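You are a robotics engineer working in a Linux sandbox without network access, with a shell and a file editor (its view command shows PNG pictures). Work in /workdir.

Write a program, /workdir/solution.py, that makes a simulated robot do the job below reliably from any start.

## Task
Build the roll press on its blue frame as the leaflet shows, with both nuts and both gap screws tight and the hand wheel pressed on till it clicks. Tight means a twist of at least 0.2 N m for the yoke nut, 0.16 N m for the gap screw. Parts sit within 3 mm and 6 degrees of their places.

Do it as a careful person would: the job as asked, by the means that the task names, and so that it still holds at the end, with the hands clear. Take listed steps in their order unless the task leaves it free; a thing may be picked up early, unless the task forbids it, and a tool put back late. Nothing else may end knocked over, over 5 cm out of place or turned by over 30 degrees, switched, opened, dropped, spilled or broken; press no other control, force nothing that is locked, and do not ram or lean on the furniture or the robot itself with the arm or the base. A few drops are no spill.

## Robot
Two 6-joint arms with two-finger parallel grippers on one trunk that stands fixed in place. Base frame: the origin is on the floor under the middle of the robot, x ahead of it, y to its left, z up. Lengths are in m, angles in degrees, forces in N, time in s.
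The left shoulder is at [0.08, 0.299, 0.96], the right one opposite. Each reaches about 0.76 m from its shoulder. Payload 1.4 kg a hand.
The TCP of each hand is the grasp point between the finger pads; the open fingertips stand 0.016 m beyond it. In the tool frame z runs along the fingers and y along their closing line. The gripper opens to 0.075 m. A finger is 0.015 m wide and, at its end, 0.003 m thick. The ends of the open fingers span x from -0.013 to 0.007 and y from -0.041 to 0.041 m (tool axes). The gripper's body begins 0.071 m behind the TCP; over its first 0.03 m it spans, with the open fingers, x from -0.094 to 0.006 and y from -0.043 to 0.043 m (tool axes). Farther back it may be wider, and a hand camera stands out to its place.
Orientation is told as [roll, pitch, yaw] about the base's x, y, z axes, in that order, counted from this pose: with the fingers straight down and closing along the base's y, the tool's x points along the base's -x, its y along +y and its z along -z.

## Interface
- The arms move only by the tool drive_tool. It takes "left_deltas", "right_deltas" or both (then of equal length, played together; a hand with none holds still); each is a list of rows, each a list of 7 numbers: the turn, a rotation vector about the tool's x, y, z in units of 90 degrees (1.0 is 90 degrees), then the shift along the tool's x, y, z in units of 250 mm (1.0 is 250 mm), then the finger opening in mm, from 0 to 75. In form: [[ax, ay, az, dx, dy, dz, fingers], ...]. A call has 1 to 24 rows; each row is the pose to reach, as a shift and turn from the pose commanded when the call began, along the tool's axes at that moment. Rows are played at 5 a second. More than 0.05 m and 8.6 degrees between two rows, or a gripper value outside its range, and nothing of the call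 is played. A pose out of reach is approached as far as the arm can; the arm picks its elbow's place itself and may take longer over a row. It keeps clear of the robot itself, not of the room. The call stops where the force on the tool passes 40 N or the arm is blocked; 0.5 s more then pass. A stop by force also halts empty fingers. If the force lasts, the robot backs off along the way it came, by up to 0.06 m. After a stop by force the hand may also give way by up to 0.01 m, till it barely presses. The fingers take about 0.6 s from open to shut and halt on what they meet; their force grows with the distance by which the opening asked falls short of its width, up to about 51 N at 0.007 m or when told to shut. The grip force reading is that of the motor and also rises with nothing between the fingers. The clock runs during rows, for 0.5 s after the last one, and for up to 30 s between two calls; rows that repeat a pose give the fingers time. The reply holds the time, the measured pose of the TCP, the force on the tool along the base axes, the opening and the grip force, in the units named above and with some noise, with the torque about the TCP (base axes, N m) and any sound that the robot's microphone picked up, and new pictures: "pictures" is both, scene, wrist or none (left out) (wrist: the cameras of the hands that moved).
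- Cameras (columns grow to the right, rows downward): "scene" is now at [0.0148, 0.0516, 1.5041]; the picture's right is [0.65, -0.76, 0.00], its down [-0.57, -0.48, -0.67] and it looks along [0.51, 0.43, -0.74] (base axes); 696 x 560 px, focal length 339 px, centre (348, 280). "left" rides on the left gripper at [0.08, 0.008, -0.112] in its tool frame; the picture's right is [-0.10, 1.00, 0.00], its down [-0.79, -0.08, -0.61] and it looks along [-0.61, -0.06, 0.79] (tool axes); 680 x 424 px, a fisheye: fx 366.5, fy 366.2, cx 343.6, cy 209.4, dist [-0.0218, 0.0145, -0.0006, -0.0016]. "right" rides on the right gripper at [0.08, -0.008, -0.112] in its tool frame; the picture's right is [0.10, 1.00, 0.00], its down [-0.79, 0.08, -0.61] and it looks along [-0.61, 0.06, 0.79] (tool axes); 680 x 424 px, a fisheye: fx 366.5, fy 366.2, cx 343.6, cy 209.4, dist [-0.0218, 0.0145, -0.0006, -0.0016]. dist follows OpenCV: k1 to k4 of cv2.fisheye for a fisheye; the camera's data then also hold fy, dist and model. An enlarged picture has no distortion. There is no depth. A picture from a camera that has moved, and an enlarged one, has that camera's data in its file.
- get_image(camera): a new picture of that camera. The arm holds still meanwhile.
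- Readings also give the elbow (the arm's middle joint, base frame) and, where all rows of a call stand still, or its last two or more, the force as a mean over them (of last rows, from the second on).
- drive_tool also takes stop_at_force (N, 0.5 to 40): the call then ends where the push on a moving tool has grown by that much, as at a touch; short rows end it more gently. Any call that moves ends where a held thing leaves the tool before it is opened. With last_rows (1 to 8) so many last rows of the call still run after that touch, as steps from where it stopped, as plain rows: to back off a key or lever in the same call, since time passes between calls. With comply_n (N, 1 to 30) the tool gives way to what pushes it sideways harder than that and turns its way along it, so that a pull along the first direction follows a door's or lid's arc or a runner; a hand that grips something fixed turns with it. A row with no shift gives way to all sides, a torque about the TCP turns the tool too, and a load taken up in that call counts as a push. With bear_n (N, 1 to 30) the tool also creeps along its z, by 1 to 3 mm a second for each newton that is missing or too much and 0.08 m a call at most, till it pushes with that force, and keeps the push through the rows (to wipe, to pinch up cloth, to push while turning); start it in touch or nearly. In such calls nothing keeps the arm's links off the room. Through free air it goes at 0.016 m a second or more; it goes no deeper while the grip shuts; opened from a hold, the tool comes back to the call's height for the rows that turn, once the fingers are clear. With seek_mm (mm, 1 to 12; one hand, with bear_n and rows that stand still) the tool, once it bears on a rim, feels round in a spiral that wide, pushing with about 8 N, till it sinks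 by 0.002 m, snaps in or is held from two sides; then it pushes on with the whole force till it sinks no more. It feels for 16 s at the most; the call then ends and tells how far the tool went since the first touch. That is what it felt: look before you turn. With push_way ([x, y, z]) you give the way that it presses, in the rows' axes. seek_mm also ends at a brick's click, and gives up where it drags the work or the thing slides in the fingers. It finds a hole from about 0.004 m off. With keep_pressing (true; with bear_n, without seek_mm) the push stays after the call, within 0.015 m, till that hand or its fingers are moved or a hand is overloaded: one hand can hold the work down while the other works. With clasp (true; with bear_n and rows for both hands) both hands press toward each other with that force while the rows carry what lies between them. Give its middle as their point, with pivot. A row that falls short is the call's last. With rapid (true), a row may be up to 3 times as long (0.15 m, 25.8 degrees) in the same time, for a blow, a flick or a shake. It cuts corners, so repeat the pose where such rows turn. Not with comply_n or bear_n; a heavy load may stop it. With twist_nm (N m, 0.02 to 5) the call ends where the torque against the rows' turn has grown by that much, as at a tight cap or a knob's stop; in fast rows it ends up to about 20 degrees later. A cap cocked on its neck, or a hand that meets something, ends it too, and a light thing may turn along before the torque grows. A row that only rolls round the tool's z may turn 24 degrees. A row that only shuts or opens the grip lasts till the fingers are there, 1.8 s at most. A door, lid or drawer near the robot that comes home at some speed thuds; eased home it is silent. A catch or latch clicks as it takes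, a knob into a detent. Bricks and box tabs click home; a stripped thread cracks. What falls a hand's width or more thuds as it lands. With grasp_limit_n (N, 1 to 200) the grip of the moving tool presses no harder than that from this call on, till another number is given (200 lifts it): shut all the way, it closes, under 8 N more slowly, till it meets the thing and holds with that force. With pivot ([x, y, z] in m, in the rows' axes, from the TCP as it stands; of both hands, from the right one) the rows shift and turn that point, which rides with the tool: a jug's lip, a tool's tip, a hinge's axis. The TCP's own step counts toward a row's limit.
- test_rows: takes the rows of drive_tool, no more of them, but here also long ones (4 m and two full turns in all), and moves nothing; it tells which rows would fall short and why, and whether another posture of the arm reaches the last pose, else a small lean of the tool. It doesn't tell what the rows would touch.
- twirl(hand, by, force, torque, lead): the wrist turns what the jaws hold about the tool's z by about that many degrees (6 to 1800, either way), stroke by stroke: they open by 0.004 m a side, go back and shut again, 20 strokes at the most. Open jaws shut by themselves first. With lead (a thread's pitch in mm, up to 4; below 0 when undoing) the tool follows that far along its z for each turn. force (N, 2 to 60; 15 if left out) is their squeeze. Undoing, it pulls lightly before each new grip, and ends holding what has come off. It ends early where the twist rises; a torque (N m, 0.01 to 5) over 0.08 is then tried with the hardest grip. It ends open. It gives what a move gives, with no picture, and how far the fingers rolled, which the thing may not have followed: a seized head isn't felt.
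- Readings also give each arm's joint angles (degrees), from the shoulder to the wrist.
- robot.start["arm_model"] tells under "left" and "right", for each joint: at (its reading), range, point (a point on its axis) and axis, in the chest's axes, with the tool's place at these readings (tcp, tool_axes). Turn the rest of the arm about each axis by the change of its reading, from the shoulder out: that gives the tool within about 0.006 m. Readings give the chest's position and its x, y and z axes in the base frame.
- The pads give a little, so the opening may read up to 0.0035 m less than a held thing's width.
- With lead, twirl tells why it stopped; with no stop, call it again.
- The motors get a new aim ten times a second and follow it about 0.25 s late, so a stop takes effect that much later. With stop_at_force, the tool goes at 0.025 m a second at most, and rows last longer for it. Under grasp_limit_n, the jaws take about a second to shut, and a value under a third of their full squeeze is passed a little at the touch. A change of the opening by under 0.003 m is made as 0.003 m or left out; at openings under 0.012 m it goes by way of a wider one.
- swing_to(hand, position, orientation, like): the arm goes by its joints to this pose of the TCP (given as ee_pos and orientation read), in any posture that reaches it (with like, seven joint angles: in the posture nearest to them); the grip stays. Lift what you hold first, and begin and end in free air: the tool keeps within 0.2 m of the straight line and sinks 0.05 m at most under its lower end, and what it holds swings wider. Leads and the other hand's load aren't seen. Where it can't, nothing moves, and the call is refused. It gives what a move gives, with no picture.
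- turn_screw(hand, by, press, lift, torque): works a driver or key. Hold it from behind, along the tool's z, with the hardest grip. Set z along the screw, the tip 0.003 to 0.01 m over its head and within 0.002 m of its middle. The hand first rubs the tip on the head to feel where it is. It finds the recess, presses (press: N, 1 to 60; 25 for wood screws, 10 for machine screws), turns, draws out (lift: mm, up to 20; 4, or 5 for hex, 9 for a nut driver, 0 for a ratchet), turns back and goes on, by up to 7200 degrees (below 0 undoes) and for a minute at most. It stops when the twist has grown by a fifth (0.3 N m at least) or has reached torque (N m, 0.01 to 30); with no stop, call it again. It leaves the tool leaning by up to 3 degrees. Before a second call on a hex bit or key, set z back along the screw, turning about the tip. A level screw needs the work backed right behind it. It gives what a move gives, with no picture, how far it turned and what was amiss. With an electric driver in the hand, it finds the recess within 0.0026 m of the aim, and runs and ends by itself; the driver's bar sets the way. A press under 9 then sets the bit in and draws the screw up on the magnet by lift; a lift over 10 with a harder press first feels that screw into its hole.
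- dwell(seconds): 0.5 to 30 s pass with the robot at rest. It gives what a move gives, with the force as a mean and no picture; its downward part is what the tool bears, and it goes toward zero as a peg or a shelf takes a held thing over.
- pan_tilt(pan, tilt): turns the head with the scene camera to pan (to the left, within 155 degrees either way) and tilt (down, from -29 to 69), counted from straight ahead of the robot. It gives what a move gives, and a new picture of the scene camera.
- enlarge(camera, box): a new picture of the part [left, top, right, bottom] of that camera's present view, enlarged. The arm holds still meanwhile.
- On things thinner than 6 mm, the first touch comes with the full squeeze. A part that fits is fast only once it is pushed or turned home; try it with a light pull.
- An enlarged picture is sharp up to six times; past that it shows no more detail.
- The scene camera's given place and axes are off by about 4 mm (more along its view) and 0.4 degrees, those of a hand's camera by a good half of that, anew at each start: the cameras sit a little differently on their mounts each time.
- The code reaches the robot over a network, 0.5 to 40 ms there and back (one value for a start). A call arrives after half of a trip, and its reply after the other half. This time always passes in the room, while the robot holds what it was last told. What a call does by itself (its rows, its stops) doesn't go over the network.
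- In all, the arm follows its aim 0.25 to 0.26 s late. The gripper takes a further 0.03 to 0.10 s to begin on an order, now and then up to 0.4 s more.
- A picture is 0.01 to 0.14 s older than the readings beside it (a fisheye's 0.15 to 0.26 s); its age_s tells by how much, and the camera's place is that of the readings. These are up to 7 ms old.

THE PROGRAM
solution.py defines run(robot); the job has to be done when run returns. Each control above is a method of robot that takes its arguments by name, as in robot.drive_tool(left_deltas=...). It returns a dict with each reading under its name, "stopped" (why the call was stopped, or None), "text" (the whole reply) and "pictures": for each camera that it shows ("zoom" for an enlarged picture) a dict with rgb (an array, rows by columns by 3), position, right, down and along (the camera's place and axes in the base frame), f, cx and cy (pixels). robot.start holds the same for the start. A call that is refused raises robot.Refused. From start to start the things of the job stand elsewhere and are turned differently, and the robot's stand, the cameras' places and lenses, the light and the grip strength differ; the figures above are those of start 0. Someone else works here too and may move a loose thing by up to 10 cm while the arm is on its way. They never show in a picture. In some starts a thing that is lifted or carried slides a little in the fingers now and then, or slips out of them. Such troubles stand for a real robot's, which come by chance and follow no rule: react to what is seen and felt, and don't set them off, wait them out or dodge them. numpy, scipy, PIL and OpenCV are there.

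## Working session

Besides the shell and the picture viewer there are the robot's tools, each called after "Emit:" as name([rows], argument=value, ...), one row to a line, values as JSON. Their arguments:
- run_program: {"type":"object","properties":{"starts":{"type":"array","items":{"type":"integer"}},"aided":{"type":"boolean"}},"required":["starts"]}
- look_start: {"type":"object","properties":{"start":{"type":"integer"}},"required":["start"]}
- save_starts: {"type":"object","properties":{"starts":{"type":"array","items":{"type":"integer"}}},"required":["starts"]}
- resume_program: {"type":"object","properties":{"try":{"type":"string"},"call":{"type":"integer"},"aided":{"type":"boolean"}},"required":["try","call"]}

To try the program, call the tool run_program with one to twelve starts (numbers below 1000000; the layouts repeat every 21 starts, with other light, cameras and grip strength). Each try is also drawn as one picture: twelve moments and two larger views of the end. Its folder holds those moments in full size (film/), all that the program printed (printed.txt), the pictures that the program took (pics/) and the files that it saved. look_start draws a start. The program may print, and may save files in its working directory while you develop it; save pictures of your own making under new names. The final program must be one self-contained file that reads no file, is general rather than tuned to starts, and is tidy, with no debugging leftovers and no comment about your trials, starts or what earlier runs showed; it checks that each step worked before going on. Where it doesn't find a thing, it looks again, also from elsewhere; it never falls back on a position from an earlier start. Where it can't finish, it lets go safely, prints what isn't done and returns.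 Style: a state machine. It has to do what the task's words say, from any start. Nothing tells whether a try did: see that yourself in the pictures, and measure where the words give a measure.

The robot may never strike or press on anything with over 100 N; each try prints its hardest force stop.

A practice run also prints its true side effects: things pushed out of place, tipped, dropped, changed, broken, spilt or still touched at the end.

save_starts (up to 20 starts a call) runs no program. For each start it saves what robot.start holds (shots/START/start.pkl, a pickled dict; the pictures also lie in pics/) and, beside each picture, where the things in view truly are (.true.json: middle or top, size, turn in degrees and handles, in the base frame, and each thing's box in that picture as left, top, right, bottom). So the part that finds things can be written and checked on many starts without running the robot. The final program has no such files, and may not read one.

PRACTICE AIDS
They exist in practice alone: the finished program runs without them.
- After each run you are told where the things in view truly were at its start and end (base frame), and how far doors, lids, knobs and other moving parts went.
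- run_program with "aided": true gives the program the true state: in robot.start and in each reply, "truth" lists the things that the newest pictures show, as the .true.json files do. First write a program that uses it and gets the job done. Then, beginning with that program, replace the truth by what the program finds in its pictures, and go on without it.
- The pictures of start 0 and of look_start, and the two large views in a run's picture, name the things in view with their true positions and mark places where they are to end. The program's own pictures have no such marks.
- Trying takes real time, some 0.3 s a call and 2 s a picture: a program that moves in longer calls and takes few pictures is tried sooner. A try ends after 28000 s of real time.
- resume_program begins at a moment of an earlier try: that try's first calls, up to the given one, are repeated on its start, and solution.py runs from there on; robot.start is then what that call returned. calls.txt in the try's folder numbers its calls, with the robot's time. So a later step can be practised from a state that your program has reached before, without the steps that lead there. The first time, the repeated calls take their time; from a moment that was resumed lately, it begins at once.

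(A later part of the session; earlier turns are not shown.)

```bash
cd /workdir; cat src/f_*.py
```

```text
# ---------------------------------------------------------------- moving an arm

class Trouble(Exception):
    """A step did not work."""


FRICTION = np.array([0.42, 0.34, 0.1, 0.85, 0.88, 0.9]) * DEG  # how far each joint trails its aim, unloaded
FRICTION_RISE = np.array([0.12, 0.117, 0.155, 0.33, 0.33, 0.33]) * DEG  # and how much farther for each N m
MASSES = [(1, (0, 0, 0.13), 1.47), (2, (0.12, 0, 0.054), 0.98), (3, (0.055, 0, 0), 0.47), (4, (0.03, 0, 0), 0.4),
          (5, (0.09, 0, -0.005), 0.75)]  # link, place on it, kg
STIFFNESS = np.array([80.0, 80, 80, 10, 10, 10])  # of the motors, N m per radian
RIGIDITY = np.array([1500.0, 1500, 1500, 400, 200, 200])  # of the links, whose bending no reading shows
PLAY = 0.21 * DEG  # half of the first joint's backlash, which no reading shows either
SCATTER = np.array([0.2, 0.25, 0.2, 0.2, 0.15, 0.15]) * DEG  # of a joint's smallest moves
STRAIGHTEST = FOREARM_BEND + 15 * DEG
USUAL = np.array([0, 27, 94, 61, 90, 0]) * DEG
JOINT = np.eye(6)

# What the pictures teach about an arm: where its base stands, the errors of its joint readings, the error
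# of its camera's mount, a rest that changes with the posture, and where the first joint lies in its backlash.
BASE, OFFSETS, LENS, LOCAL, SLACK = slice(0, 3), slice(3, 9), slice(9, 15), slice(15, 21), 21
DOUBTS = np.r_[[8 * MM] * 3, np.array([1.5, 1.5, 1.5, 4, 3, 3]) * DEG, [2.5 * MM] * 3, [0.3 * DEG] * 3,
               [1.2 * MM] * 3, [0.2 * DEG] * 3, 0.15 * DEG]


class Load:
    """A part in a hand: its width between the fingers, and its pose as the hand camera sees it."""

    def __init__(self, kind, width, seen):
        self.kind, self.width, self.seen = kind, width, seen


class Arm:
    """One arm in the press frame's coordinates. It aims past each joint's friction, and learns its own errors."""

    def __init__(self, robot, hand):
        self.robot, self.hand, self.base = robot, hand, np.eye(4)
        self.lens = View(robot.start["pictures"][hand])
        self.mount = inv(read_pose(robot.start, hand)) @ self.lens.told
        self.state, self.doubt = np.zeros(len(DOUBTS)), np.diag(DOUBTS ** 2)
        self.q, self.sag = read_joints(robot.start, hand), np.zeros(6)
        self.aim, self.aim_known = forward(hand, self.q), False
        self.opening, self.load, self.weight, self.centre = 75 * MM, None, 0.0, np.zeros(3)
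        self.trims = np.zeros((2, 6))  # what the friction differs by, for rising and for falling angles
        self.note(robot.start)

    # ---- where it is

    def stand(self, base):
        """Set where the robot stands. The readings are made to fit best in the usual posture, whatever the joints' errors."""
        self.base = base
        mix = np.eye(len(DOUBTS))
        mix[BASE, OFFSETS] = -self.slopes(USUAL)[:3]
        self.doubt = mix @ np.diag(DOUBTS ** 2) @ mix.T

    def angles(self, state=None):
        return self.q + self.sag + (self.state if state is None else state)[SLACK] * JOINT[0]

    def tool(self, q=None, state=None):
        q, x = self.angles(state) if q is None else q, self.state if state is None else state
        return shifted(step_pose(self.base @ forward(self.hand, q + x[OFFSETS]), x[LOCAL]), x[BASE])

    def eye(self, state=None):
        """The camera's pose in tool axes."""
        return step_pose(self.mount, (self.state if state is None else state)[LENS])

    def camera(self, state=None):
        return self.tool(state=state) @ self.eye(state)

    def solve(self, T):
        """The joint angles for a tool pose or for many, and how far they keep from their limits (below 0: out of reach)."""
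        x = self.state
        q, span = inverse(self.hand, inv(self.base) @ step_pose(shifted(T, -x[BASE]), -x[LOCAL]))
        q = q - x[OFFSETS]
        room = np.minimum(q - JOINT_RANGE[:, 0], JOINT_RANGE[:, 1] - q).min(-1)
        return q, np.min([room, q[..., 2] - STRAIGHTEST, 100 * (UPPER_ARM + FOREARM - 1 * MM - span)], 0)

    def slopes(self, q, point=None):
        """How a point of the tool and the tool's axes move with the joints, in the frame's axes."""
        J = np.kron(np.eye(2), self.base[:3, :3]) @ jacobian(self.hand, q + self.state[OFFSETS])
        if point is not None:
            J[:3] -= skew(point - self.tool(q)[:3, 3]) @ J[3:]
        return J

    def effort(self, q, push=0.0):
        """The joints' torques for the load in the hand and for a push (force and torque) of the tool."""
        lift = self.weight * EZ
        return self.slopes(q).T @ (np.r_[lift, np.cross(self.tool(q)[:3, :3] @ self.centre, lift)] + push)

    def friction(self, q, push=0.0):
        frames, axes = links(self.hand, q + self.state[OFFSETS])
        torques = self.effort(q, push)
        for link, place, mass in MASSES:
            for j in range(link + 1):
                torques[j] += np.cross(apply(frames[link], place) - frames[j][:3, 3], 9.81 * mass * EZ) @ axes[j]
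        return FRICTION + FRICTION_RISE * np.abs(torques) + (self.trims[0] - self.trims[1]) / 2

    def note(self, reply, way=()):
        """Take in a reply; `way` lists the first joint's angles on the way there."""
        q = read_joints(reply, self.hand)
        turns = np.diff([self.q[0], *way, q[0]])
        keep = np.ones(len(DOUBTS))
        keep[LOCAL] = np.exp(-norm(q - self.q))
        self.state = self.state * keep
        for turn in turns:
            slack = self.state[SLACK]
            self.state[SLACK] = np.clip(slack - turn, min(slack, -PLAY), max(slack, PLAY))
        if np.abs(turns[-3:]).max() > 1.5 * DEG:
            self.state[SLACK] *= 0.3
        keep[SLACK] = np.exp(-(np.abs(turns).sum() / (0.8 * DEG)) ** 2)
        self.doubt = self.doubt * np.outer(keep, keep) + np.diag((1 - keep ** 2) * DOUBTS ** 2)
        self.q, self.sag, self.width = q, -self.effort(q) / RIGIDITY, reply[self.hand + "_grip_width"]
        self.force = self.base[:3, :3] @ reply.get(self.hand + "_mean force", reply[self.hand + "_ft_force"])
        self.torque = self.base[:3, :3] @ reply[self.hand + "_ft_torque"]
        self.stopped, self.heard = reply.get("stopped"), str(reply.get("heard", ""))
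        if self.stopped:
            self.aim, self.aim_known = forward(self.hand, q), False
        if self.load and (self.width < self.load.width - 6 * MM or "left the tool" in str(self.stopped)):
            self.unload()
            raise Trouble("a part slipped out of the fingers")

    # ---- what it holds

    def take(self, kind, hold):
        """The fingers have shut on a part, with the tool at `hold` in the part's axes."""
        self.load = Load(kind, self.width, inv(hold @ self.eye()))
        self.weight, self.centre = kind.weight, apply(inv(hold), kind.centre)

    def unload(self):
        self.load, self.weight = None, 0.0

    def hold(self):
        return inv(self.eye() @ self.load.seen)

    def held(self):
        return self.camera() @ self.load.seen

    # ---- moving

    def swing(self, q):
        """Go by the robot's own path; afterwards its aim is known again."""
        T = forward(self.hand, q)
        reply = self.robot.swing_to(hand=self.hand, position=T[:3, 3].tolist(), orientation=told_orientation(T))
        self.aim, self.aim_known = T, True
        self.note(reply)

    def wait(self):
        self.note(self.robot.dwell(seconds=0.7))

    def send(self, aims, way=(), openings=None, **options):
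        """Play aims for the motors, one a row; rows are added where they lie too far apart."""
        longest = np.array([48 * MM, 8.3 * DEG]) * (3 if options.get("rapid") else 1)
        last, rows = self.aim, []
        for q, opening in zip(aims, openings or [self.opening] * len(aims)):
            step = pose_step(last, forward(self.hand, q))
            n = int(max(np.linalg.norm(step.reshape(2, 3), axis=1) / longest)) + 1
            rows += [(step_pose(last, step * (i + 1) / n), opening) for i in range(n)]
            last = rows[-1][0]
        for chunk in np.array_split(range(len(rows)), (len(rows) + 23) // 24):
            steps = [(pose_step(self.aim, rows[i][0]), rows[i][1]) for i in chunk]
            deltas = [np.r_[step[3:] / (90 * DEG), step[:3] / 0.25, opening / MM].tolist() for step, opening in steps]
            self.aim, self.opening = rows[chunk[-1]]
            self.note(self.robot.drive_tool(**{self.hand + "_deltas": deltas}, **options), way)
            way = ()
            if self.stopped:
                break

    def resting(self, q):
        """The aim under which the joints stay at these angles. Friction bears part of a heavy load."""
        effort = self.effort(q)
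        borne = 0.5 * ramp(self.weight, 4, 6) * np.sign(effort) * self.friction(q) * (0, 1, 1, 1, 0, 0)
        return self.aiming(q, 0) - borne

    def aiming(self, q, way, push=0.0):
        """The aim under which the joints, each moving its way, come to these angles."""
        return q + self.effort(q) / RIGIDITY + self.effort(q, push) / STIFFNESS + self.trims.mean(0) + way * self.friction(q, push)

    def leading(self, route, push=0.0):
        """For the steps of a route: which way each joint goes, the motors' angles, and the aims that bring them there."""
        steps = np.diff(route, axis=0)
        ways = np.sign(steps) * (np.abs(steps) > 0.01 * DEG) * (np.ptp(route, axis=0) > 0.04 * DEG)
        for before, way in zip(ways, ways[1:]):
            way[way == 0] = before[way == 0]
        motors = route[1:] + np.where(ways[:, :1] == 0, -self.state[SLACK], ways[:, :1] * PLAY) * JOINT[0]
        return ways, motors, [self.aiming(q, way, push) for q, way in zip(motors, ways)]

    def follow(self, route, push=0.0, free=True, **options):
        """Lead the joints through these angles and leave them free of strain. A free move refines the trims."""
        route = np.vstack([self.angles(), route])
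        ways, motors, aims = self.leading(route, push)
        if len(aims) > 1:
            aims = [aims[0] - route[1] + route[0], *aims, aims[-1]]
        self.send([*aims, aims[-1], self.resting(motors[-1])], motors[:-1, 0], **options)
        if free and not self.stopped and np.abs(self.angles() - route[-1]).max() > 2 * DEG:
            self.wait()
        trace("follow", self, route=route, ways=ways, push=push, trims=self.trims.copy())  # DEV
        if free and not self.stopped:
            stuck = np.abs(self.angles() - route[0]) < 0.04 * DEG
            short = np.clip(motors[-1] - self.q - self.sag, -0.5 * DEG, 0.5 * DEG)
            change = (0.5 * short + 0.05 * DEG * stuck * ways[-1]) * (1 if len(ways) == 1 else 0.5)
            self.trims = np.clip(self.trims + change * np.array([ways[-1] > 0, ways[-1] < 0]), -1.2 * DEG, 1.2 * DEG)

    def line(self, T, stride=12 * MM):
        """The joint angles along the straight way to a pose."""
        start = self.tool()
        step = pose_step(start, T)
        n = int(max(norm(step[:3]) / stride, norm(step[3:]) / (4 * DEG))) + 1
        return [self.solve(step_pose(start, step * (i + 1) / n))[0] for i in range(n)]

    def go(self, T, stride=12 * MM, **options):
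        self.follow(self.line(T, stride), **options)

    def miss(self, T, point):
        """The shift of a point that rides with the tool (given at the goal), and the turn, that are left to do."""
        D = T @ inv(self.tool())
        return np.r_[point - apply(inv(D), point), rotvec(D[:3, :3])]

    def settle(self, T, point, weights, tries=8):
        """Creep up on a pose until the weighted miss is under 1; tells the number of moves that it made.
        Each move scatters, so few joints take part."""
        for moves in range(tries + 1):
            error = weights @ self.miss(T, point)
            if norm(error) < 1 or moves == tries:
                trace("settled", self, miss=self.miss(T, point), size=norm(error), tries=moves)  # DEV
                return moves
            q = self.angles()
            J = weights @ self.slopes(q, point)
            choices = []
            for code in range(1, 64):
                part = (code >> np.arange(6)) % 2 > 0
                step = np.zeros(6)
                step[part] = np.linalg.lstsq(J[:, part], error, rcond=None)[0]
                scatter = (J[:, part] * (SCATTER + 0.1 * np.abs(step))[part]) ** 2
                choices.append((norm(error - J @ step) ** 2 + 0.15 * scatter.sum(), code, step))
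            self.follow([q + min(choices)[2]])

    def grip(self, opening, **options):
        self.opening = float(np.clip(opening, 0, 75 * MM))
        row = [0.0] * 6 + [self.opening / MM]
        self.note(self.robot.drive_tool(**{self.hand + "_deltas": [row] * 2}, **options))
        trace("grip", self)  # DEV

    # ---- looking

    def picture(self, points, least):
        if points is None:
            return View(self.robot.get_image(camera=self.hand)["pictures"][self.hand], self.camera())
        extent = self.lens.extent
        uv = np.clip(self.lens.at(self.camera()).project(points), 0, extent)
        half = np.clip(np.ptp(uv, axis=0).max(), least, extent[1] - 4) / 2
        middle = np.clip((uv.min(0) + uv.max(0)) / 2, half, extent - half)
        box = np.r_[middle - half, middle + half].astype(int).tolist()
        return View(self.robot.enlarge(camera=self.hand, box=box)["pictures"]["zoom"], self.camera())

    def look(self, points=None, least=110):
        """A picture of the hand camera at rest: all of it, or enlarged to the part that holds the points."""
        for _ in range(3):
            view = self.picture(points, least)
            drift = pose_step(forward(self.hand, self.q) @ self.mount, view.told)
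            if norm(drift[:3]) < 0.6 * MM and norm(drift[3:]) < 0.25 * DEG:
                break
            note("  drift", drift / UNITS)  # DEV
            self.wait()
        return view

    def locate(self, view, shape, T, doubt, blockers, search, least, guesses=()):
        """Fit a thing that stands near the pose T; a good fit also improves the arm's calibration."""
        def apparent(state):
            return view.T @ inv(self.camera(state)) @ T

        def slopes(state):
            at = apparent(state)
            return np.array([pose_step(at, apparent(state + 1e-6 * e)) for e in np.eye(len(state))]).T * 1e6

        H = slopes(self.state)
        prior = np.linalg.inv(H @ self.doubt @ H.T + doubt)
        fit = search_pose(shape, T, prior, view, blockers, search, guesses)
        if fit.share < least:
            return fit
        noise = doubt + np.linalg.inv(fit.info - prior + spread(100, 100)) + np.linalg.inv(spread(0.15, 0.03))
        state = self.state
        for _ in range(3):
            H = slopes(state)
            surprise = np.linalg.solve(H @ self.doubt @ H.T + noise, pose_step(apparent(state), fit.T) + H @ (state - self.state))
            state = self.state + self.doubt @ H.T @ surprise
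        trace("locate", self, share=fit.share, step=pose_step(T, fit.T), chi=surprise @ (H @ self.doubt @ H.T + noise) @ surprise)  # DEV
        self.doubt = self.doubt - self.doubt @ H.T @ np.linalg.solve(H @ self.doubt @ H.T + noise, H @ self.doubt)
        self.state = state
        fit.T = self.camera() @ inv(view.T) @ fit.T
        view.T = self.camera()
        return fit
```

```bash
cd /workdir; cat src/g_*.py
```

```text
# ---------------------------------------------------------------- finding things on the bench

class Look:
    """How a kind of part is recognised: the colour, place and size of its most striking patch, the steps in which
    its turn on the bench is tried, and the merit from which a fit counts."""

    def __init__(self, colour, patch, size, step, sure=0.5):
        self.colour, self.patch, self.size, self.step, self.sure = colour, np.array(patch) * MM, size * MM, step * DEG, sure


class Part:
    """A loose part, on the bench or on a stand."""

    def __init__(self, kind, T, stand=None, merit=1.0):
        self.kind, self.T, self.stand, self.merit = kind, T, stand, merit

    def middle(self):
        return apply(self.T, self.kind.shape.middle)


GEAR = Look("black", (0, 85, 0), 22, 3, 0.33)
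LOOKS = {HALF: Look("bronze", (0, 0, 9), 30, 15), DOUBLE: Look("bronze", (0, 0, 17), 30, 15), NUT: Look("bronze", (0, 0, 11), 30, 15),
         YOKE: Look("yellow", (0, 62, 6), 44, 5), SCREW: Look("red", (0, 0, 46), 28, 10), TABLE: Look("white", (0, 0, 27), 44, 10),
         WHEEL: Look("black", (0, 10, 0), 40, 10, 0.45), LOWER_ROLL: GEAR, UPPER_ROLL: GEAR}
BENCH_AREA = np.array([[-0.27, -0.55], [0.28, 0.48]])  # where parts are sought, in the frame's axes
BENCH_HEIGHT = 0.74  # of a usual workbench; the fit of the frame tells the true one


def scale_at(view, point):
    """Pixels per metre at a point."""
    return view.f[0] / norm(point - view.T[:3, 3])


def hidden(view, point, blockers):
    return any(shape.hides(apply(inv(T), view.T[:3, 3]), apply(inv(T), [point]), grow)[0] for shape, T, grow in blockers)


def footing(T):
    """The level pose on the bench under T, turned as its y axis is."""
    return pose((T[0, 3], T[1, 3], 0), rot(np.arctan2(-T[0, 1], T[1, 1]) * EZ))


def patches(view, colour, size, height):
    """The places on the bench where a patch of this colour and size stands out in the picture."""
    cell = 2 * MM
    axes = [np.arange(BENCH_AREA[0, i], BENCH_AREA[1, i], cell) for i in range(2)]
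    ground = np.stack(np.broadcast_arrays(axes[0][:, None], axes[1], height), -1)
    uv = view.project(ground)
    seen = view.inside(uv, 5)
    image = sample(view.smooth(1.5), uv)
    plain = likeness(image, "grey")
    if (seen & (plain > 0.5)).sum() < 200:
        return []
    light = np.log(image.mean(-1) + 15)
    light -= np.median(light[seen & (plain > 0.5)])
    mask = {"white": plain * ramp(light, 0.12, 0.3), "black": plain * ramp(light, -0.45, -0.85)}.get(colour, likeness(image, colour))

    def blurred(values, width):
        return cv2.GaussianBlur(values.astype(np.float32), (0, 0), width / cell)

    inner = blurred(mask, 0.3 * size)
    around = [np.roll(inner, np.rint(0.8 * size / cell * p).astype(int), (0, 1)) for p in polygon(12, 1)]
    merit = inner - np.max([np.minimum(a, b) for a, b in zip(around[:6], around[6:])], 0)
    bench = blurred(plain * (np.abs(light + 0.08) < 0.28), 0.03)
    peaks = (inner == cv2.dilate(inner, np.ones((7, 7)))) & (merit > 0.2) & (bench > 0.22) & seen
    return ground[peaks]


def spill(view, shape, T, colour):
    """How much of the shape's colour lies right beside its silhouette."""
    outlines = [cv2.convexHull(view.project(apply(T, c)).astype(np.float32))[:, 0] for c in shape.corners]
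    width = max(2, int(1.5 * MM * scale_at(view, T[:3, 3])))
    low = np.clip(np.vstack(outlines).min(0).astype(int) - 4 * width, 0, view.extent - 2)
    high = np.clip(np.vstack(outlines).max(0).astype(int) + 4 * width, low + 1, view.extent)
    mask = np.zeros((high - low)[::-1], np.uint8)
    for outline in outlines:
        cv2.fillConvexPoly(mask, np.rint(outline - low).astype(np.int32), 1)
    away = cv2.distanceTransform(1 - mask, cv2.DIST_L2, 3)
    beside = view.smooth(0.7)[low[1]:high[1], low[0]:high[0]][(away > width) & (away <= 3 * width)]
    return float(likeness(beside, colour).mean()) if len(beside) else 0.0


def grooved(view, T, height):
    """Whether a face of a bearing shows the lights and shades of a groove."""
    face = np.stack(np.broadcast_arrays(np.linspace(-11, 11, 23), np.array([[-6], [0], [6]]), height), -1) * MM
    light = sample(view.smooth(0.7), view.project(apply(T, face))).mean((0, 2)) + 15
    return light.max() > 1.3 * light.min()


def rough_poses(view, kind, rest, patch, blockers):
    """The two poses of a lying part that suit a patch best, each with its merit."""
    look, scale = LOOKS[kind], scale_at(view, patch)
    spot = apply(rest.T, look.patch)
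    centre = view.on_level(view.project(patch), spot[2])
    tries = []
    for yaw in np.arange(0, rest.period - 1e-6, look.step):
        T = pose(centre, rot(yaw * EZ)) @ pose(-spot) @ rest.T
        shift, merit = best_slide(view, [(kind.shape, T)], blockers, 0.4 * look.size * scale, 1.3 * MM * scale)
        tries.append((merit, shifted(T, view.on_level(view.project(centre) + shift, centre[2]) - centre)))
    return sorted(tries, key=lambda t: -t[0])[:2]


def fitted_part(view, kind, rest, T, blockers):
    """The part that lies near T, with the merit of its fit. The way in which parts are laid out is the likeliest."""
    blockers = blockers + [(rest.stand, footing(T), 0)] * bool(rest.stand)
    prior, reach = np.linalg.inv(kind.doubt(T, 5, 10, 1)), max(5, 3 * MM * scale_at(view, T[:3, 3]))
    fit = max((fit_pose(kind.shape, T @ spin, prior, [view], blockers, reach) for spin in [np.eye(4)] + kind.spins), key=lambda f: f.merit)
    merit = fit.merit - (0 if rest is kind.rests[0] or (kind is HALF and abs(T[2, 2]) > 0.9) else 0.05)
    if LOOKS[kind].colour in ("bronze", "red"):
        merit -= 1.5 * spill(view, kind.shape, fit.T, LOOKS[kind].colour)
    return Part(kind, kind.levelled(T, fit.T), rest.stand, merit)


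def identify(view, kinds, patch, blockers):
    """The part of one of these kinds that lies at a patch; None if the picture shows none surely."""
    blockers = [b for b in blockers if norm((b[1][:3, 3] - patch)[:2]) < b[0].size + 0.2]
    tries = [(merit, kind, rest, T) for kind in kinds for rest in kind.rests for merit, T in rough_poses(view, kind, rest, patch, blockers)]
    least = max(0.25, 0.75 * max(t[0] for t in tries))
    parts = [fitted_part(view, *t[1:], blockers) for t in tries if t[0] > least]
    part = max(parts, key=lambda p: p.merit, default=None)
    note("   tried", [(p.kind.name[:4], p.T[2, :3].round(1).tolist(), round(p.merit, 2)) for p in sorted(parts, key=lambda p: -p.merit)[:4]]) if VERBOSE else None  # DEV
    if part is None or part.merit < LOOKS[part.kind].sure:
        return None
    if part.kind is HALF and abs(part.T[2, 2]) > 0.9:
        upright = part.T[2, 2] > 0
        if grooved(view, part.T, HALF_HIGH * upright) != upright:
            part.T = part.T @ turned(np.eye(4), HALF.shape.middle, np.pi * EY)
    return part


def long_end(view, T, blockers):
    """How well the picture shows the upper roll's long end on the roll at T; None if that end is not in view."""
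    tip = apply(T, (0, -SHAFT_END * MM, 0))
    if hidden(view, tip, blockers) or not view.inside(view.project(tip), 8):
        return None
    return fit_pose(SHAFT, T, spread(1, 0.3), [view], blockers, 2 * MM * scale_at(view, tip)).share


def detect(views, kinds, blockers):
    """The parts of these kinds, and of those that look alike, that the pictures show. Each roll counts as the lower one."""
    found = []
    for colour, size in sorted({(LOOKS[k].colour, LOOKS[k].size) for k in kinds}, key=lambda g: (-g[1], g[0])):
        rivals = [k for k in KINDS if (LOOKS[k].colour, LOOKS[k].size) == (colour, size) and k is not UPPER_ROLL]
        height = apply(rivals[0].rests[0].T, LOOKS[rivals[0]].patch)[2]
        seeds = [(view, p) for view in views for p in patches(view, colour, size, height)]
        seeds.sort(key=lambda s: np.abs(s[0].project(s[1]) / s[0].extent - 0.5).max())
        tried = []
        for view, patch in seeds:
            known = blockers + [(part.kind.shape, part.T, 2 * MM) for part in found]
            if sum(norm(patch - p) < 0.3 * size for p in tried) < 2 and not hidden(view, patch, known):
                tried.append(patch)
                found += filter(None, [identify(view, rivals, patch, blockers)])
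    return sorted(found, key=lambda part: -part.merit)


def enlarged(robot, wide, points):
    """The part of the scene camera's picture that holds the points, posed as `wide` is; None if they are outside."""
    uv = wide.project(points)
    low, high = np.maximum(uv.min(0), 0), np.minimum(uv.max(0), wide.extent)
    if (high - low).min() < 30:
        return None
    view = View(robot.enlarge(camera="scene", box=np.r_[low, high].astype(int).tolist())["pictures"]["zoom"])
    return view.at(wide.T @ inv(wide.told) @ view.told)


def around(point, radius, heights=(0, 0.06)):
    """The corners of a box about a point."""
    radius = np.broadcast_to(radius, 2)
    return np.array([point + (i * radius[0], j * radius[1], z) for i in (-1, 1) for j in (-1, 1) for z in heights])


def find_frame(robot, wide):
    """The blue frame's pose in the robot's base frame, with its front toward the robot; None if it is not in view."""
    mask = cv2.morphologyEx((likeness(wide.smooth(0.7), "blue") > 0.5).astype(np.uint8), cv2.MORPH_CLOSE, np.ones((3, 3)))
    _, _, stats, centres = cv2.connectedComponentsWithStats(mask)
    for blob in 1 + np.argsort(-stats[1:, cv2.CC_STAT_AREA]):
        spot = wide.on_level(centres[blob], BENCH_HEIGHT + 0.025) - 0.025 * EZ
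        if norm(spot[:2]) > 1.1 or stats[blob, cv2.CC_STAT_AREA] / scale_at(wide, spot) ** 2 < 0.008:
            continue
        view = enlarged(robot, wide, around(spot, 0.14, (0, 0.1)))
        if view is None:
            continue
        scale, tries = scale_at(view, spot), []
        for yaw in np.arctan2(spot[1], spot[0]) + np.arange(-88, 90, 4) * DEG:
            T = pose(spot, rot(yaw * EZ))
            shift, merit = best_slide(view, [(FRAME, T)], [], 0.04 * scale, 2.5 * MM * scale)
            tries.append((merit, shifted(T, view.on_level(view.project(spot) + shift, spot[2]) - spot)))
        T = max(tries, key=lambda t: t[0])[1]
        fit = fit_pose(FRAME, T, spread(25, (0.4, 0.4, 4)), [view], [], 8 * MM * scale)
        if fit.share > 0.5:
            return fit.T
    return None
```

```bash
cd /workdir; cat src/h_*.py
```

```text
# ---------------------------------------------------------------- what goes where

class Seat:
    """A place for a part. Counted back along `way`: from where it comes straight on, where it meets its guides,
    and how far short it may be let go."""

    def __init__(self, kind, name, T, approach, entry=0.0, drop=0.0, way=-EZ):
        self.kind, self.name, self.T, self.way = kind, name, T, way
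        self.approach, self.entry, self.drop = approach * MM, entry * MM, drop * MM

    def at(self, rise):
        return shifted(self.T, -rise * self.way)


def press_seats():
    """The seats in the order of the leaflet."""
    lower, upper = SILL_TOP + HALF_HIGH, SILL_TOP + HALF_HIGH + DOUBLE_HIGH
    yoke_top, over = POST_TOP + YOKE_HIGH, turned(np.eye(4), HALF.shape.middle, np.pi * EY)

    def seat(kind, name, x, y, z, clear, guides, drop=0, turn=np.eye(4)):
        return Seat(kind, name, pose(np.array([x, y, z]) * MM) @ turn, clear - z, guides - z, drop)

    def pair(kind, name, x, z, guides, drop=0, turn=np.eye(4)):
        return [seat(kind, f"{side} {name}", -s * x, s * STAND_Y, z, STUD_TOP + 8, guides, drop, turn) for side, s in SIDE.items()]

    return [*pair(HALF, "lower half bearing", 0, SILL_TOP, POST_TOP, 45),
            seat(LOWER_ROLL, "lower roll", 0, 0, lower, STUD_TOP + 16, lower + 7),
            *pair(DOUBLE, "double bearing", 0, lower, POST_TOP, 28),
            seat(UPPER_ROLL, "upper roll", 0, 0, upper, STUD_TOP + 16, upper + 7),
            *pair(HALF, "upper half bearing", 0, upper, POST_TOP, 13, over),
            seat(YOKE, "yoke", 0, 0, POST_TOP, STUD_TOP + 20, STUD_TOP, 5),
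            *pair(NUT, "yoke nut", STUD_X, yoke_top, STUD_TOP),
            *pair(SCREW, "gap screw", 0, upper + HALF_HIGH, yoke_top),
            seat(TABLE, "rear feed table", BLOCK_X, 0, BLOCK_TOP, 85, PEG_TOP, 7.5),
            seat(TABLE, "front feed table", -BLOCK_X, 0, BLOCK_TOP, 55, PEG_TOP, 5),
            Seat(WHEEL, "hand wheel", pose(np.array([0, -HUB_SEAT - HUB_END, upper]) * MM), SHAFT_END - HUB_SEAT + 10,
                 SHAFT_END - HUB_SEAT, 0, EY)]


class Bench:
    """What stands where: the press as far as it is built, the loose parts, their stands, the leaflet, the robot's chest."""

    def __init__(self, base):
        self.base = base
        self.press, self.parts, self.stands = [(FRAME, np.eye(4))], [], []
        self.top = list(FRAME.cloud[:4, :2])  # points that are known to lie on the bench

    def add(self, part):
        self.parts.append(part)
        self.top.append(part.middle()[:2])
        place = footing(part.T)
        if part.stand and all(norm((place - T)[:3, 3]) > 15 * MM for _, T in self.stands):
            self.stands.append((part.stand, place))

    def visible(self, without=None):
        return self.press + self.stands + [(p.kind.shape, p.T) for p in self.parts if p is not without]

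    def solids(self, without=None):
        return self.visible(without) + [(LEAFLET, np.eye(4)), (CHEST, self.base)]

    def free_spots(self, size, without, count=6):
        """Places with room for a part of this size, well apart, the roomiest first."""
        hull = cv2.convexHull(np.float32(self.top))
        grid = np.stack(np.meshgrid(*[np.arange(*span, 0.015) for span in BENCH_AREA.T]), -1).reshape(-1, 2)
        grid = grid[[cv2.pointPolygonTest(hull, tuple(p), True) > 0.01 for p in grid]]
        taken = np.vstack([apply(T, shape.skin)[:, :2] for shape, T in self.visible(without)])
        room = np.where((np.abs(grid) < FRAME.high[:2]).all(1), 0, cKDTree(taken).query(grid)[0])
        spots = []
        for i in np.argsort(0.15 * grid[:, 0] - np.minimum(room, size + 0.05)):
            if room[i] > min(size, 0.035) + 0.01 and all(norm(grid[i] - spot[:2]) > 0.07 for spot in spots):
                spots.append(np.r_[grid[i], 0])
        return spots[:count]


# ---------------------------------------------------------------- choosing arms and grips

REGRIP = 4.0  # the cost of laying a part down and taking it again
FIRST_STROKE = 90 * DEG


def posture_cost(arm, tools, steps):
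    """For many tool poses: the cost of standing in each, and after each of the steps; inf where out of reach."""
    room = np.min([arm.solve(step @ tools)[1] for step in steps], 0)
    tilt = np.arctan2(-tools[..., 2, 0], -tools[..., 2, 2]) / DEG
    cost = 2 * (1 - ramp(room, 0, 15 * DEG)) ** 2 + 2 * tools[..., 2, 1] ** 2
    return np.where(room < 0, np.inf, cost + 1.5 * (np.maximum(tilt - 20, 0) / 35) ** 2 + np.maximum(10 - tilt, 0) / 60)


def crowding(least, limit):
    """The cost of passing so near to something."""
    return np.inf if least < limit else 3 * max(0, 1 - least / (6 * MM)) ** 2


def hover_over(kind):
    """How far the hand rises from a grip until the part, or the fingers, are clear."""
    return {SCREW: 40, WHEEL: 55, YOKE: 30}.get(kind, 38) * MM


class Station:
    """A pose in which a part is taken or left. Its costs for each arm, grip and turn of the part count the arm's
    posture at first; what the hand may run into is added where a plan asks for it."""

    def __init__(self, arms, kind, T, steps, solids, holds):
        self.arms, self.kind, self.T, self.solids, self.holds = arms, kind, T, solids, holds
        self.costs, self.checked = np.full((len(arms),) + holds.shape[:2], np.inf, np.float32), {}
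        tools = T @ holds
        fit = (tools[..., 2, 2] < -0.2) & (np.abs(tools[..., 2, 1]) < 0.65)
        fit[fit] = lowest(hand_shape("left", 0), tools[fit]) > -0.5 * MM
        for costs, arm in zip(self.costs, arms):
            costs[fit] = posture_cost(arm, tools[fit], steps)

    def check(self, a, g, grip):
        """The full cost of the cheapest turn for an arm and a grip, the hold, and the rise at which to let go."""
        t = int(self.costs[a, g].argmin())
        if (a, g, t) not in self.checked:
            cost, self.checked[a, g, t] = self.hindrance(self.arms[a].hand, grip, self.holds[g, t])
            self.costs[a, g, t] += cost
        return self.costs[a, g, t], self.holds[g, t], self.checked[a, g, t]


class Spot(Station):
    """A station on the bench."""

    def __init__(self, arms, kind, T, solids, holds, vacant=False):
        super().__init__(arms, kind, T, [np.eye(4), pose(hover_over(kind) * EZ)], solids, holds)
        self.vacant = vacant

    def hindrance(self, hand, grip, hold):
        if self.vacant and gap(self.kind.shape, self.T, self.solids, 10 * MM) < 10 * MM:
            self.costs[:] = np.inf
        shape, T = hand_shape(hand, grip.wide), self.T @ hold
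        least = lowest(shape, T) + 2 * MM
        for rise in (0, 12, 25, 40):
            if least >= 1.5 * MM:
                least = min(least, gap(shape, shifted(T, rise * MM * EZ), self.solids + [(self.kind.shape, self.T)]))
        return crowding(least, 1.5 * MM), 0.0


class Berth(Station):
    """A station in the press. A threaded part must also be turned there."""

    def __init__(self, arms, seat, solids, holds):
        self.seat = seat
        self.turns = [turned(np.eye(4), seat.T[:3, 3], -a * FIRST_STROKE * EZ) for a in (0.5, 1) if seat.kind in THREADED]
        steps = [pose(-rise * seat.way) for rise in (seat.drop / 2, seat.approach)] + self.turns
        super().__init__(arms, seat.kind, seat.T, steps, solids, holds)

    def hindrance(self, hand, grip, hold):
        seat, shape = self.seat, hand_shape(hand, grip.loose)
        limit = -0.5 * MM if seat.kind is TABLE else 1.5 * MM
        least, best = 6 * MM, (np.inf, 0.0)
        rises = np.arange(seat.drop, seat.approach, 12 * MM)[1:]
        for T in [turn @ seat.T for turn in self.turns] + [seat.at(rise) for rise in [seat.drop, *rises, seat.approach]]:
            if least >= limit:
                least = min(least, gap(shape, T @ hold, self.solids))
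        for rise in np.linspace(seat.drop, 0, 1 + min(12, int(seat.drop / MM))):
            if crowding(least, limit) < best[0]:
                least = min(least, gap(shape, seat.at(rise) @ hold, self.solids))
                best = min(best, (crowding(least, limit) + 2 * rise / max(seat.drop, MM), rise))
        return best


class Move:
    """An arm takes a part with a grip and brings it to a seat. `take` and `give` are the tool's poses in the part's axes."""

    def __init__(self, arm, grip, part, take, seat, give, release):
        self.arm, self.grip, self.part, self.take = arm, grip, part, take
        self.seat, self.give, self.release = seat, give, release


def spare_spots(arms, kind, bench, without, holds):
    """All the ways to lay a part down on a free place of the bench."""
    solids = bench.solids(without)
    return [Spot(arms, kind, pose(at, rot(yaw * EZ)) @ rest.T, solids, holds, True)
            for at in bench.free_spots(kind.shape.size, without) for rest in kind.rests if rest.stand is None
            for yaw in np.arange(0, rest.period - 1e-6, 15 * DEG)]


def cheapest_path(costs, sources, fees, legs):
    """From a table of costs by station and by grip, with the goal in its last row: the total, and the legs as
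    (station, grip, station), from one of the first `sources` stations."""
    stages = costs[sources:-1]
    ahead, values = [costs[-1] + fees], []
    for _ in range(legs - 1):
        values.append((stages + ahead[-1]).min(1))
        ahead.append((stages + values[-1][:, None]).min(0) + fees + REGRIP)
    totals = costs[:sources] + np.array(ahead)[:, None]
    left, here, grip = np.unravel_index(totals.argmin(), totals.shape)
    path = []
    for leg in range(left - 1, -1, -1):
        stage = (stages[:, grip] + values[leg]).argmin()
        path.append((here, grip, sources + stage))
        here, grip = sources + stage, (stages[stage] + ahead[leg]).argmin()
    return totals.min(), path + [(here, grip, len(costs) - 1)]


def best_move(arms, parts, seat, bench, failed):
    """The first move on the cheapest way for one of the parts to the seat, or None. A part that no grip takes
    straight there is laid down on the way. Arms and grips that are listed as failed cost more."""
    kind, count = seat.kind, len(seat.kind.grips)
    fees = np.float32([grip.cost + 1.5 * failed.count((arm, grip)) for arm in arms for grip in kind.grips])
    stations = [Spot(arms, kind, part.T, bench.solids(part), kind.holds) for part in parts]
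    goal = Berth(arms, seat, bench.solids(parts[0] if len(parts) == 1 else None), kind.holds)
    goal.costs[:, [grip.cost >= MAKESHIFT for grip in kind.grips]] = np.inf
    bound, best = 60.0, None
    for legs in (1, 4):
        if legs > 1 and bound > REGRIP + 4:
            stations += spare_spots(arms, kind, bench, parts[0] if len(parts) == 1 else None, kind.holds)
        row = stations + [goal]
        costs = np.array([station.costs.min(-1).ravel() for station in row])
        for _ in range(1500):
            hope, path = cheapest_path(costs, len(parts), fees, legs if len(stations) > len(parts) else 1)
            if hope > bound - 0.3 * len(path):
                break
            ends = [[row[i].check(*divmod(k, count), kind.grips[k % count]) for i in (start, end)] for start, k, end in path]
            total = sum(take[0] + give[0] + fees[k] + REGRIP for (take, give), (_, k, _) in zip(ends, path)) - REGRIP
            if total < bound:
                (start, k, end), (take, give) = path[0], ends[0]
                target = seat if row[end] is goal else Seat(kind, "spare spot", row[end].T, hover_over(kind) / MM)
                bound, best = total, Move(arms[k // count], kind.grips[k % count], parts[start], take[1], target, *give[1:])
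                best.note = round(float(total), 1), [(arms[k // count].hand[0], int(k % count)) for _, k, _ in path], _  # DEV
            for i in {i for start, _, end in path for i in (start, end)}:
                costs[i] = row[i].costs.min(-1).ravel()
    return best


def best_set_down(move, bench):
    """A move that lays the part, as the arm now holds it, on a free place of the bench; or None."""
    arm, kind = move.arm, move.seat.kind
    spots = spare_spots([arm], kind, bench, None, np.array([[turn @ arm.hold() for turn in kind.turns]]))
    for _ in range(200 * bool(spots)):
        hopes = [spot.costs.min() + 3 * (1 - spot.T[2, :3] @ move.part.T[2, :3]) for spot in spots]
        spot = spots[int(np.argmin(hopes))]
        before = spot.costs.min()
        cost, give, _ = spot.check(0, 0, move.grip)
        if cost < before + 0.3:
            return Move(arm, move.grip, move.part, move.take, Seat(kind, "spare spot", spot.T, hover_over(kind) / MM), give, 0.0)
    return None


class Winding:
    """How an arm turns a threaded part: with this grip, in strokes from the bearing `high` to `low`."""

    def __init__(self, arm, seat, grip, solids):
        self.arm, self.seat, self.grip = arm, seat, grip
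        self.bias = np.zeros(3)  # by how much the hand must aim off to take the part in the middle
        shape, best, run = hand_shape(arm.hand, grip.loose), [0.0], []
        for bearing in np.arange(-180, 180, 5) * DEG:
            poses = np.array([self.tool(bearing, rise) for rise in (0, seat.approach)])
            free = arm.solve(poses)[1].min() > 8 * DEG and min(gap(shape, T, solids) for T in poses) > 3 * MM
            run = run + [bearing] if free else []
            best = max(best, run, key=len)
        spare = max(0, best[-1] - best[0] - 130 * DEG) / 2
        self.low, self.high = best[0] + spare, best[-1] - spare

    def tool(self, bearing, rise):
        return self.seat.at(rise) @ pose(R=rot(bearing * EZ)) @ pose(self.bias) @ self.grip.T

    def arc(self, first, last, rise, stride):
        """The joint angles from one bearing to another, with a gentle start and end."""
        pace = np.r_[0, 0.5, np.ones(max(1, int(abs(last - first) / stride))), 0.5]
        return self.arm.solve(np.array([self.tool(first + (last - first) * s, rise) for s in np.cumsum(pace) / pace.sum()]))[0]


def best_winding(arms, seat, solids):
    """The arm and grip with the longest stroke; of equal ones, the most upright."""
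    grips = [g for g in seat.kind.grips if g.cost == 0 and g.T[0, 2] > -0.01 and g.T[2, 2] < -0.3][::2]
    choices = [Winding(arm, seat, grip, solids) for grip in grips for arm in arms]
    return max(choices, key=lambda w: w.high - w.low - 25 * DEG * w.grip.T[0, 2] ** 3)


# ---------------------------------------------------------------- routes

def ascent(arm, q, bodies, height):
    """The joint angles on the way up from q until everything in the hand is above `height`."""
    route = [q]
    while len(route) < 30 and min(lowest(shape, arm.tool(route[-1]) @ place) for shape, place in bodies) < height:
        q, room = arm.solve(shifted(arm.tool(route[-1]), 10 * MM * EZ))
        route.append(q if room > 3 * DEG else route[-1] - 1 * DEG * JOINT[1])
    return route


def paced(arm, route, stride=32 * MM):
    """The route in even steps, one a row, with a gentle start and end."""
    poses = [arm.tool(q) for q in route]
    steps = np.array([pose_step(a, b) for a, b in zip(poses, poses[1:])]).reshape(-1, 2, 3)
    lengths = np.c_[np.linalg.norm(steps, axis=2) / (stride, 6.5 * DEG), np.abs(np.diff(route, axis=0)) / (6.5 * DEG)]
    along = np.r_[0, np.cumsum(lengths.max(1) + 1e-6)]
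    pace = np.ones(int(along[-1] + 2.3))
    pace[[0, -1]] = 0.35
    marks = np.cumsum(pace) / pace.sum() * along[-1]
    return np.array([np.interp(marks, along, joint) for joint in np.transpose(route)]).T


def passage(arm, goal, solids):
    """The lowest route to the joint angles `goal` that keeps the hand and its load clear of the solids."""
    def room(q):
        T = arm.tool(q)
        return min(min(gap(shape, T @ place, solids, 20 * MM), lowest(shape, T @ place)) for shape, place in bodies)

    bodies = [(hand_shape(arm.hand, max(arm.opening, arm.width)), np.eye(4))]
    if arm.load:
        bodies.append((arm.load.kind.shape, inv(arm.hold())))
    start = arm.angles()
    near = norm((arm.tool(goal) - arm.tool())[:2, 3]) < 50 * MM
    routes = []
    for height in np.array([0] * near + [80, 110, 140, 170, 200, 240]) * MM:
        up, down = ascent(arm, start, bodies, height), ascent(arm, goal, bodies, height)
        across = np.linspace(up[-1], down[-1], 3 + int(np.abs(up[-1] - down[-1]).max() / (2 * DEG)))
        route = up + list(across[1:-1]) + down[::-1]
        least = min(room(q) for q in across)
        routes.append((least, route))
        if least >= (min(room(start), room(goal)) - 1 * MM if height == 0 else 15 * MM):
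            return paced(arm, route)
    return paced(arm, max(routes, key=lambda r: r[0])[1])


def vantage(arm, target, solids, turn, least_tilt, distance):
    """A tool pose from which the hand camera looks straight at the target, turned so far from the arm's own
    direction; None if the arm reaches none."""
    toward = target - apply(arm.base, shoulder(arm.hand))
    for tilt in np.arange(least_tilt, least_tilt + 41, 5) * DEG:
        R = tool_axes(tilt, np.arctan2(toward[1], toward[0]) + turn * DEG)
        T = pose(target - R @ (arm.mount[:3, 3] + distance * arm.mount[:3, 2]), R)
        shape = hand_shape(arm.hand, 75 * MM)
        if arm.solve(T)[1] > 10 * DEG and min(lowest(shape, T), gap(shape, T, solids, 40 * MM)) >= 40 * MM:
            return T
    return None
```

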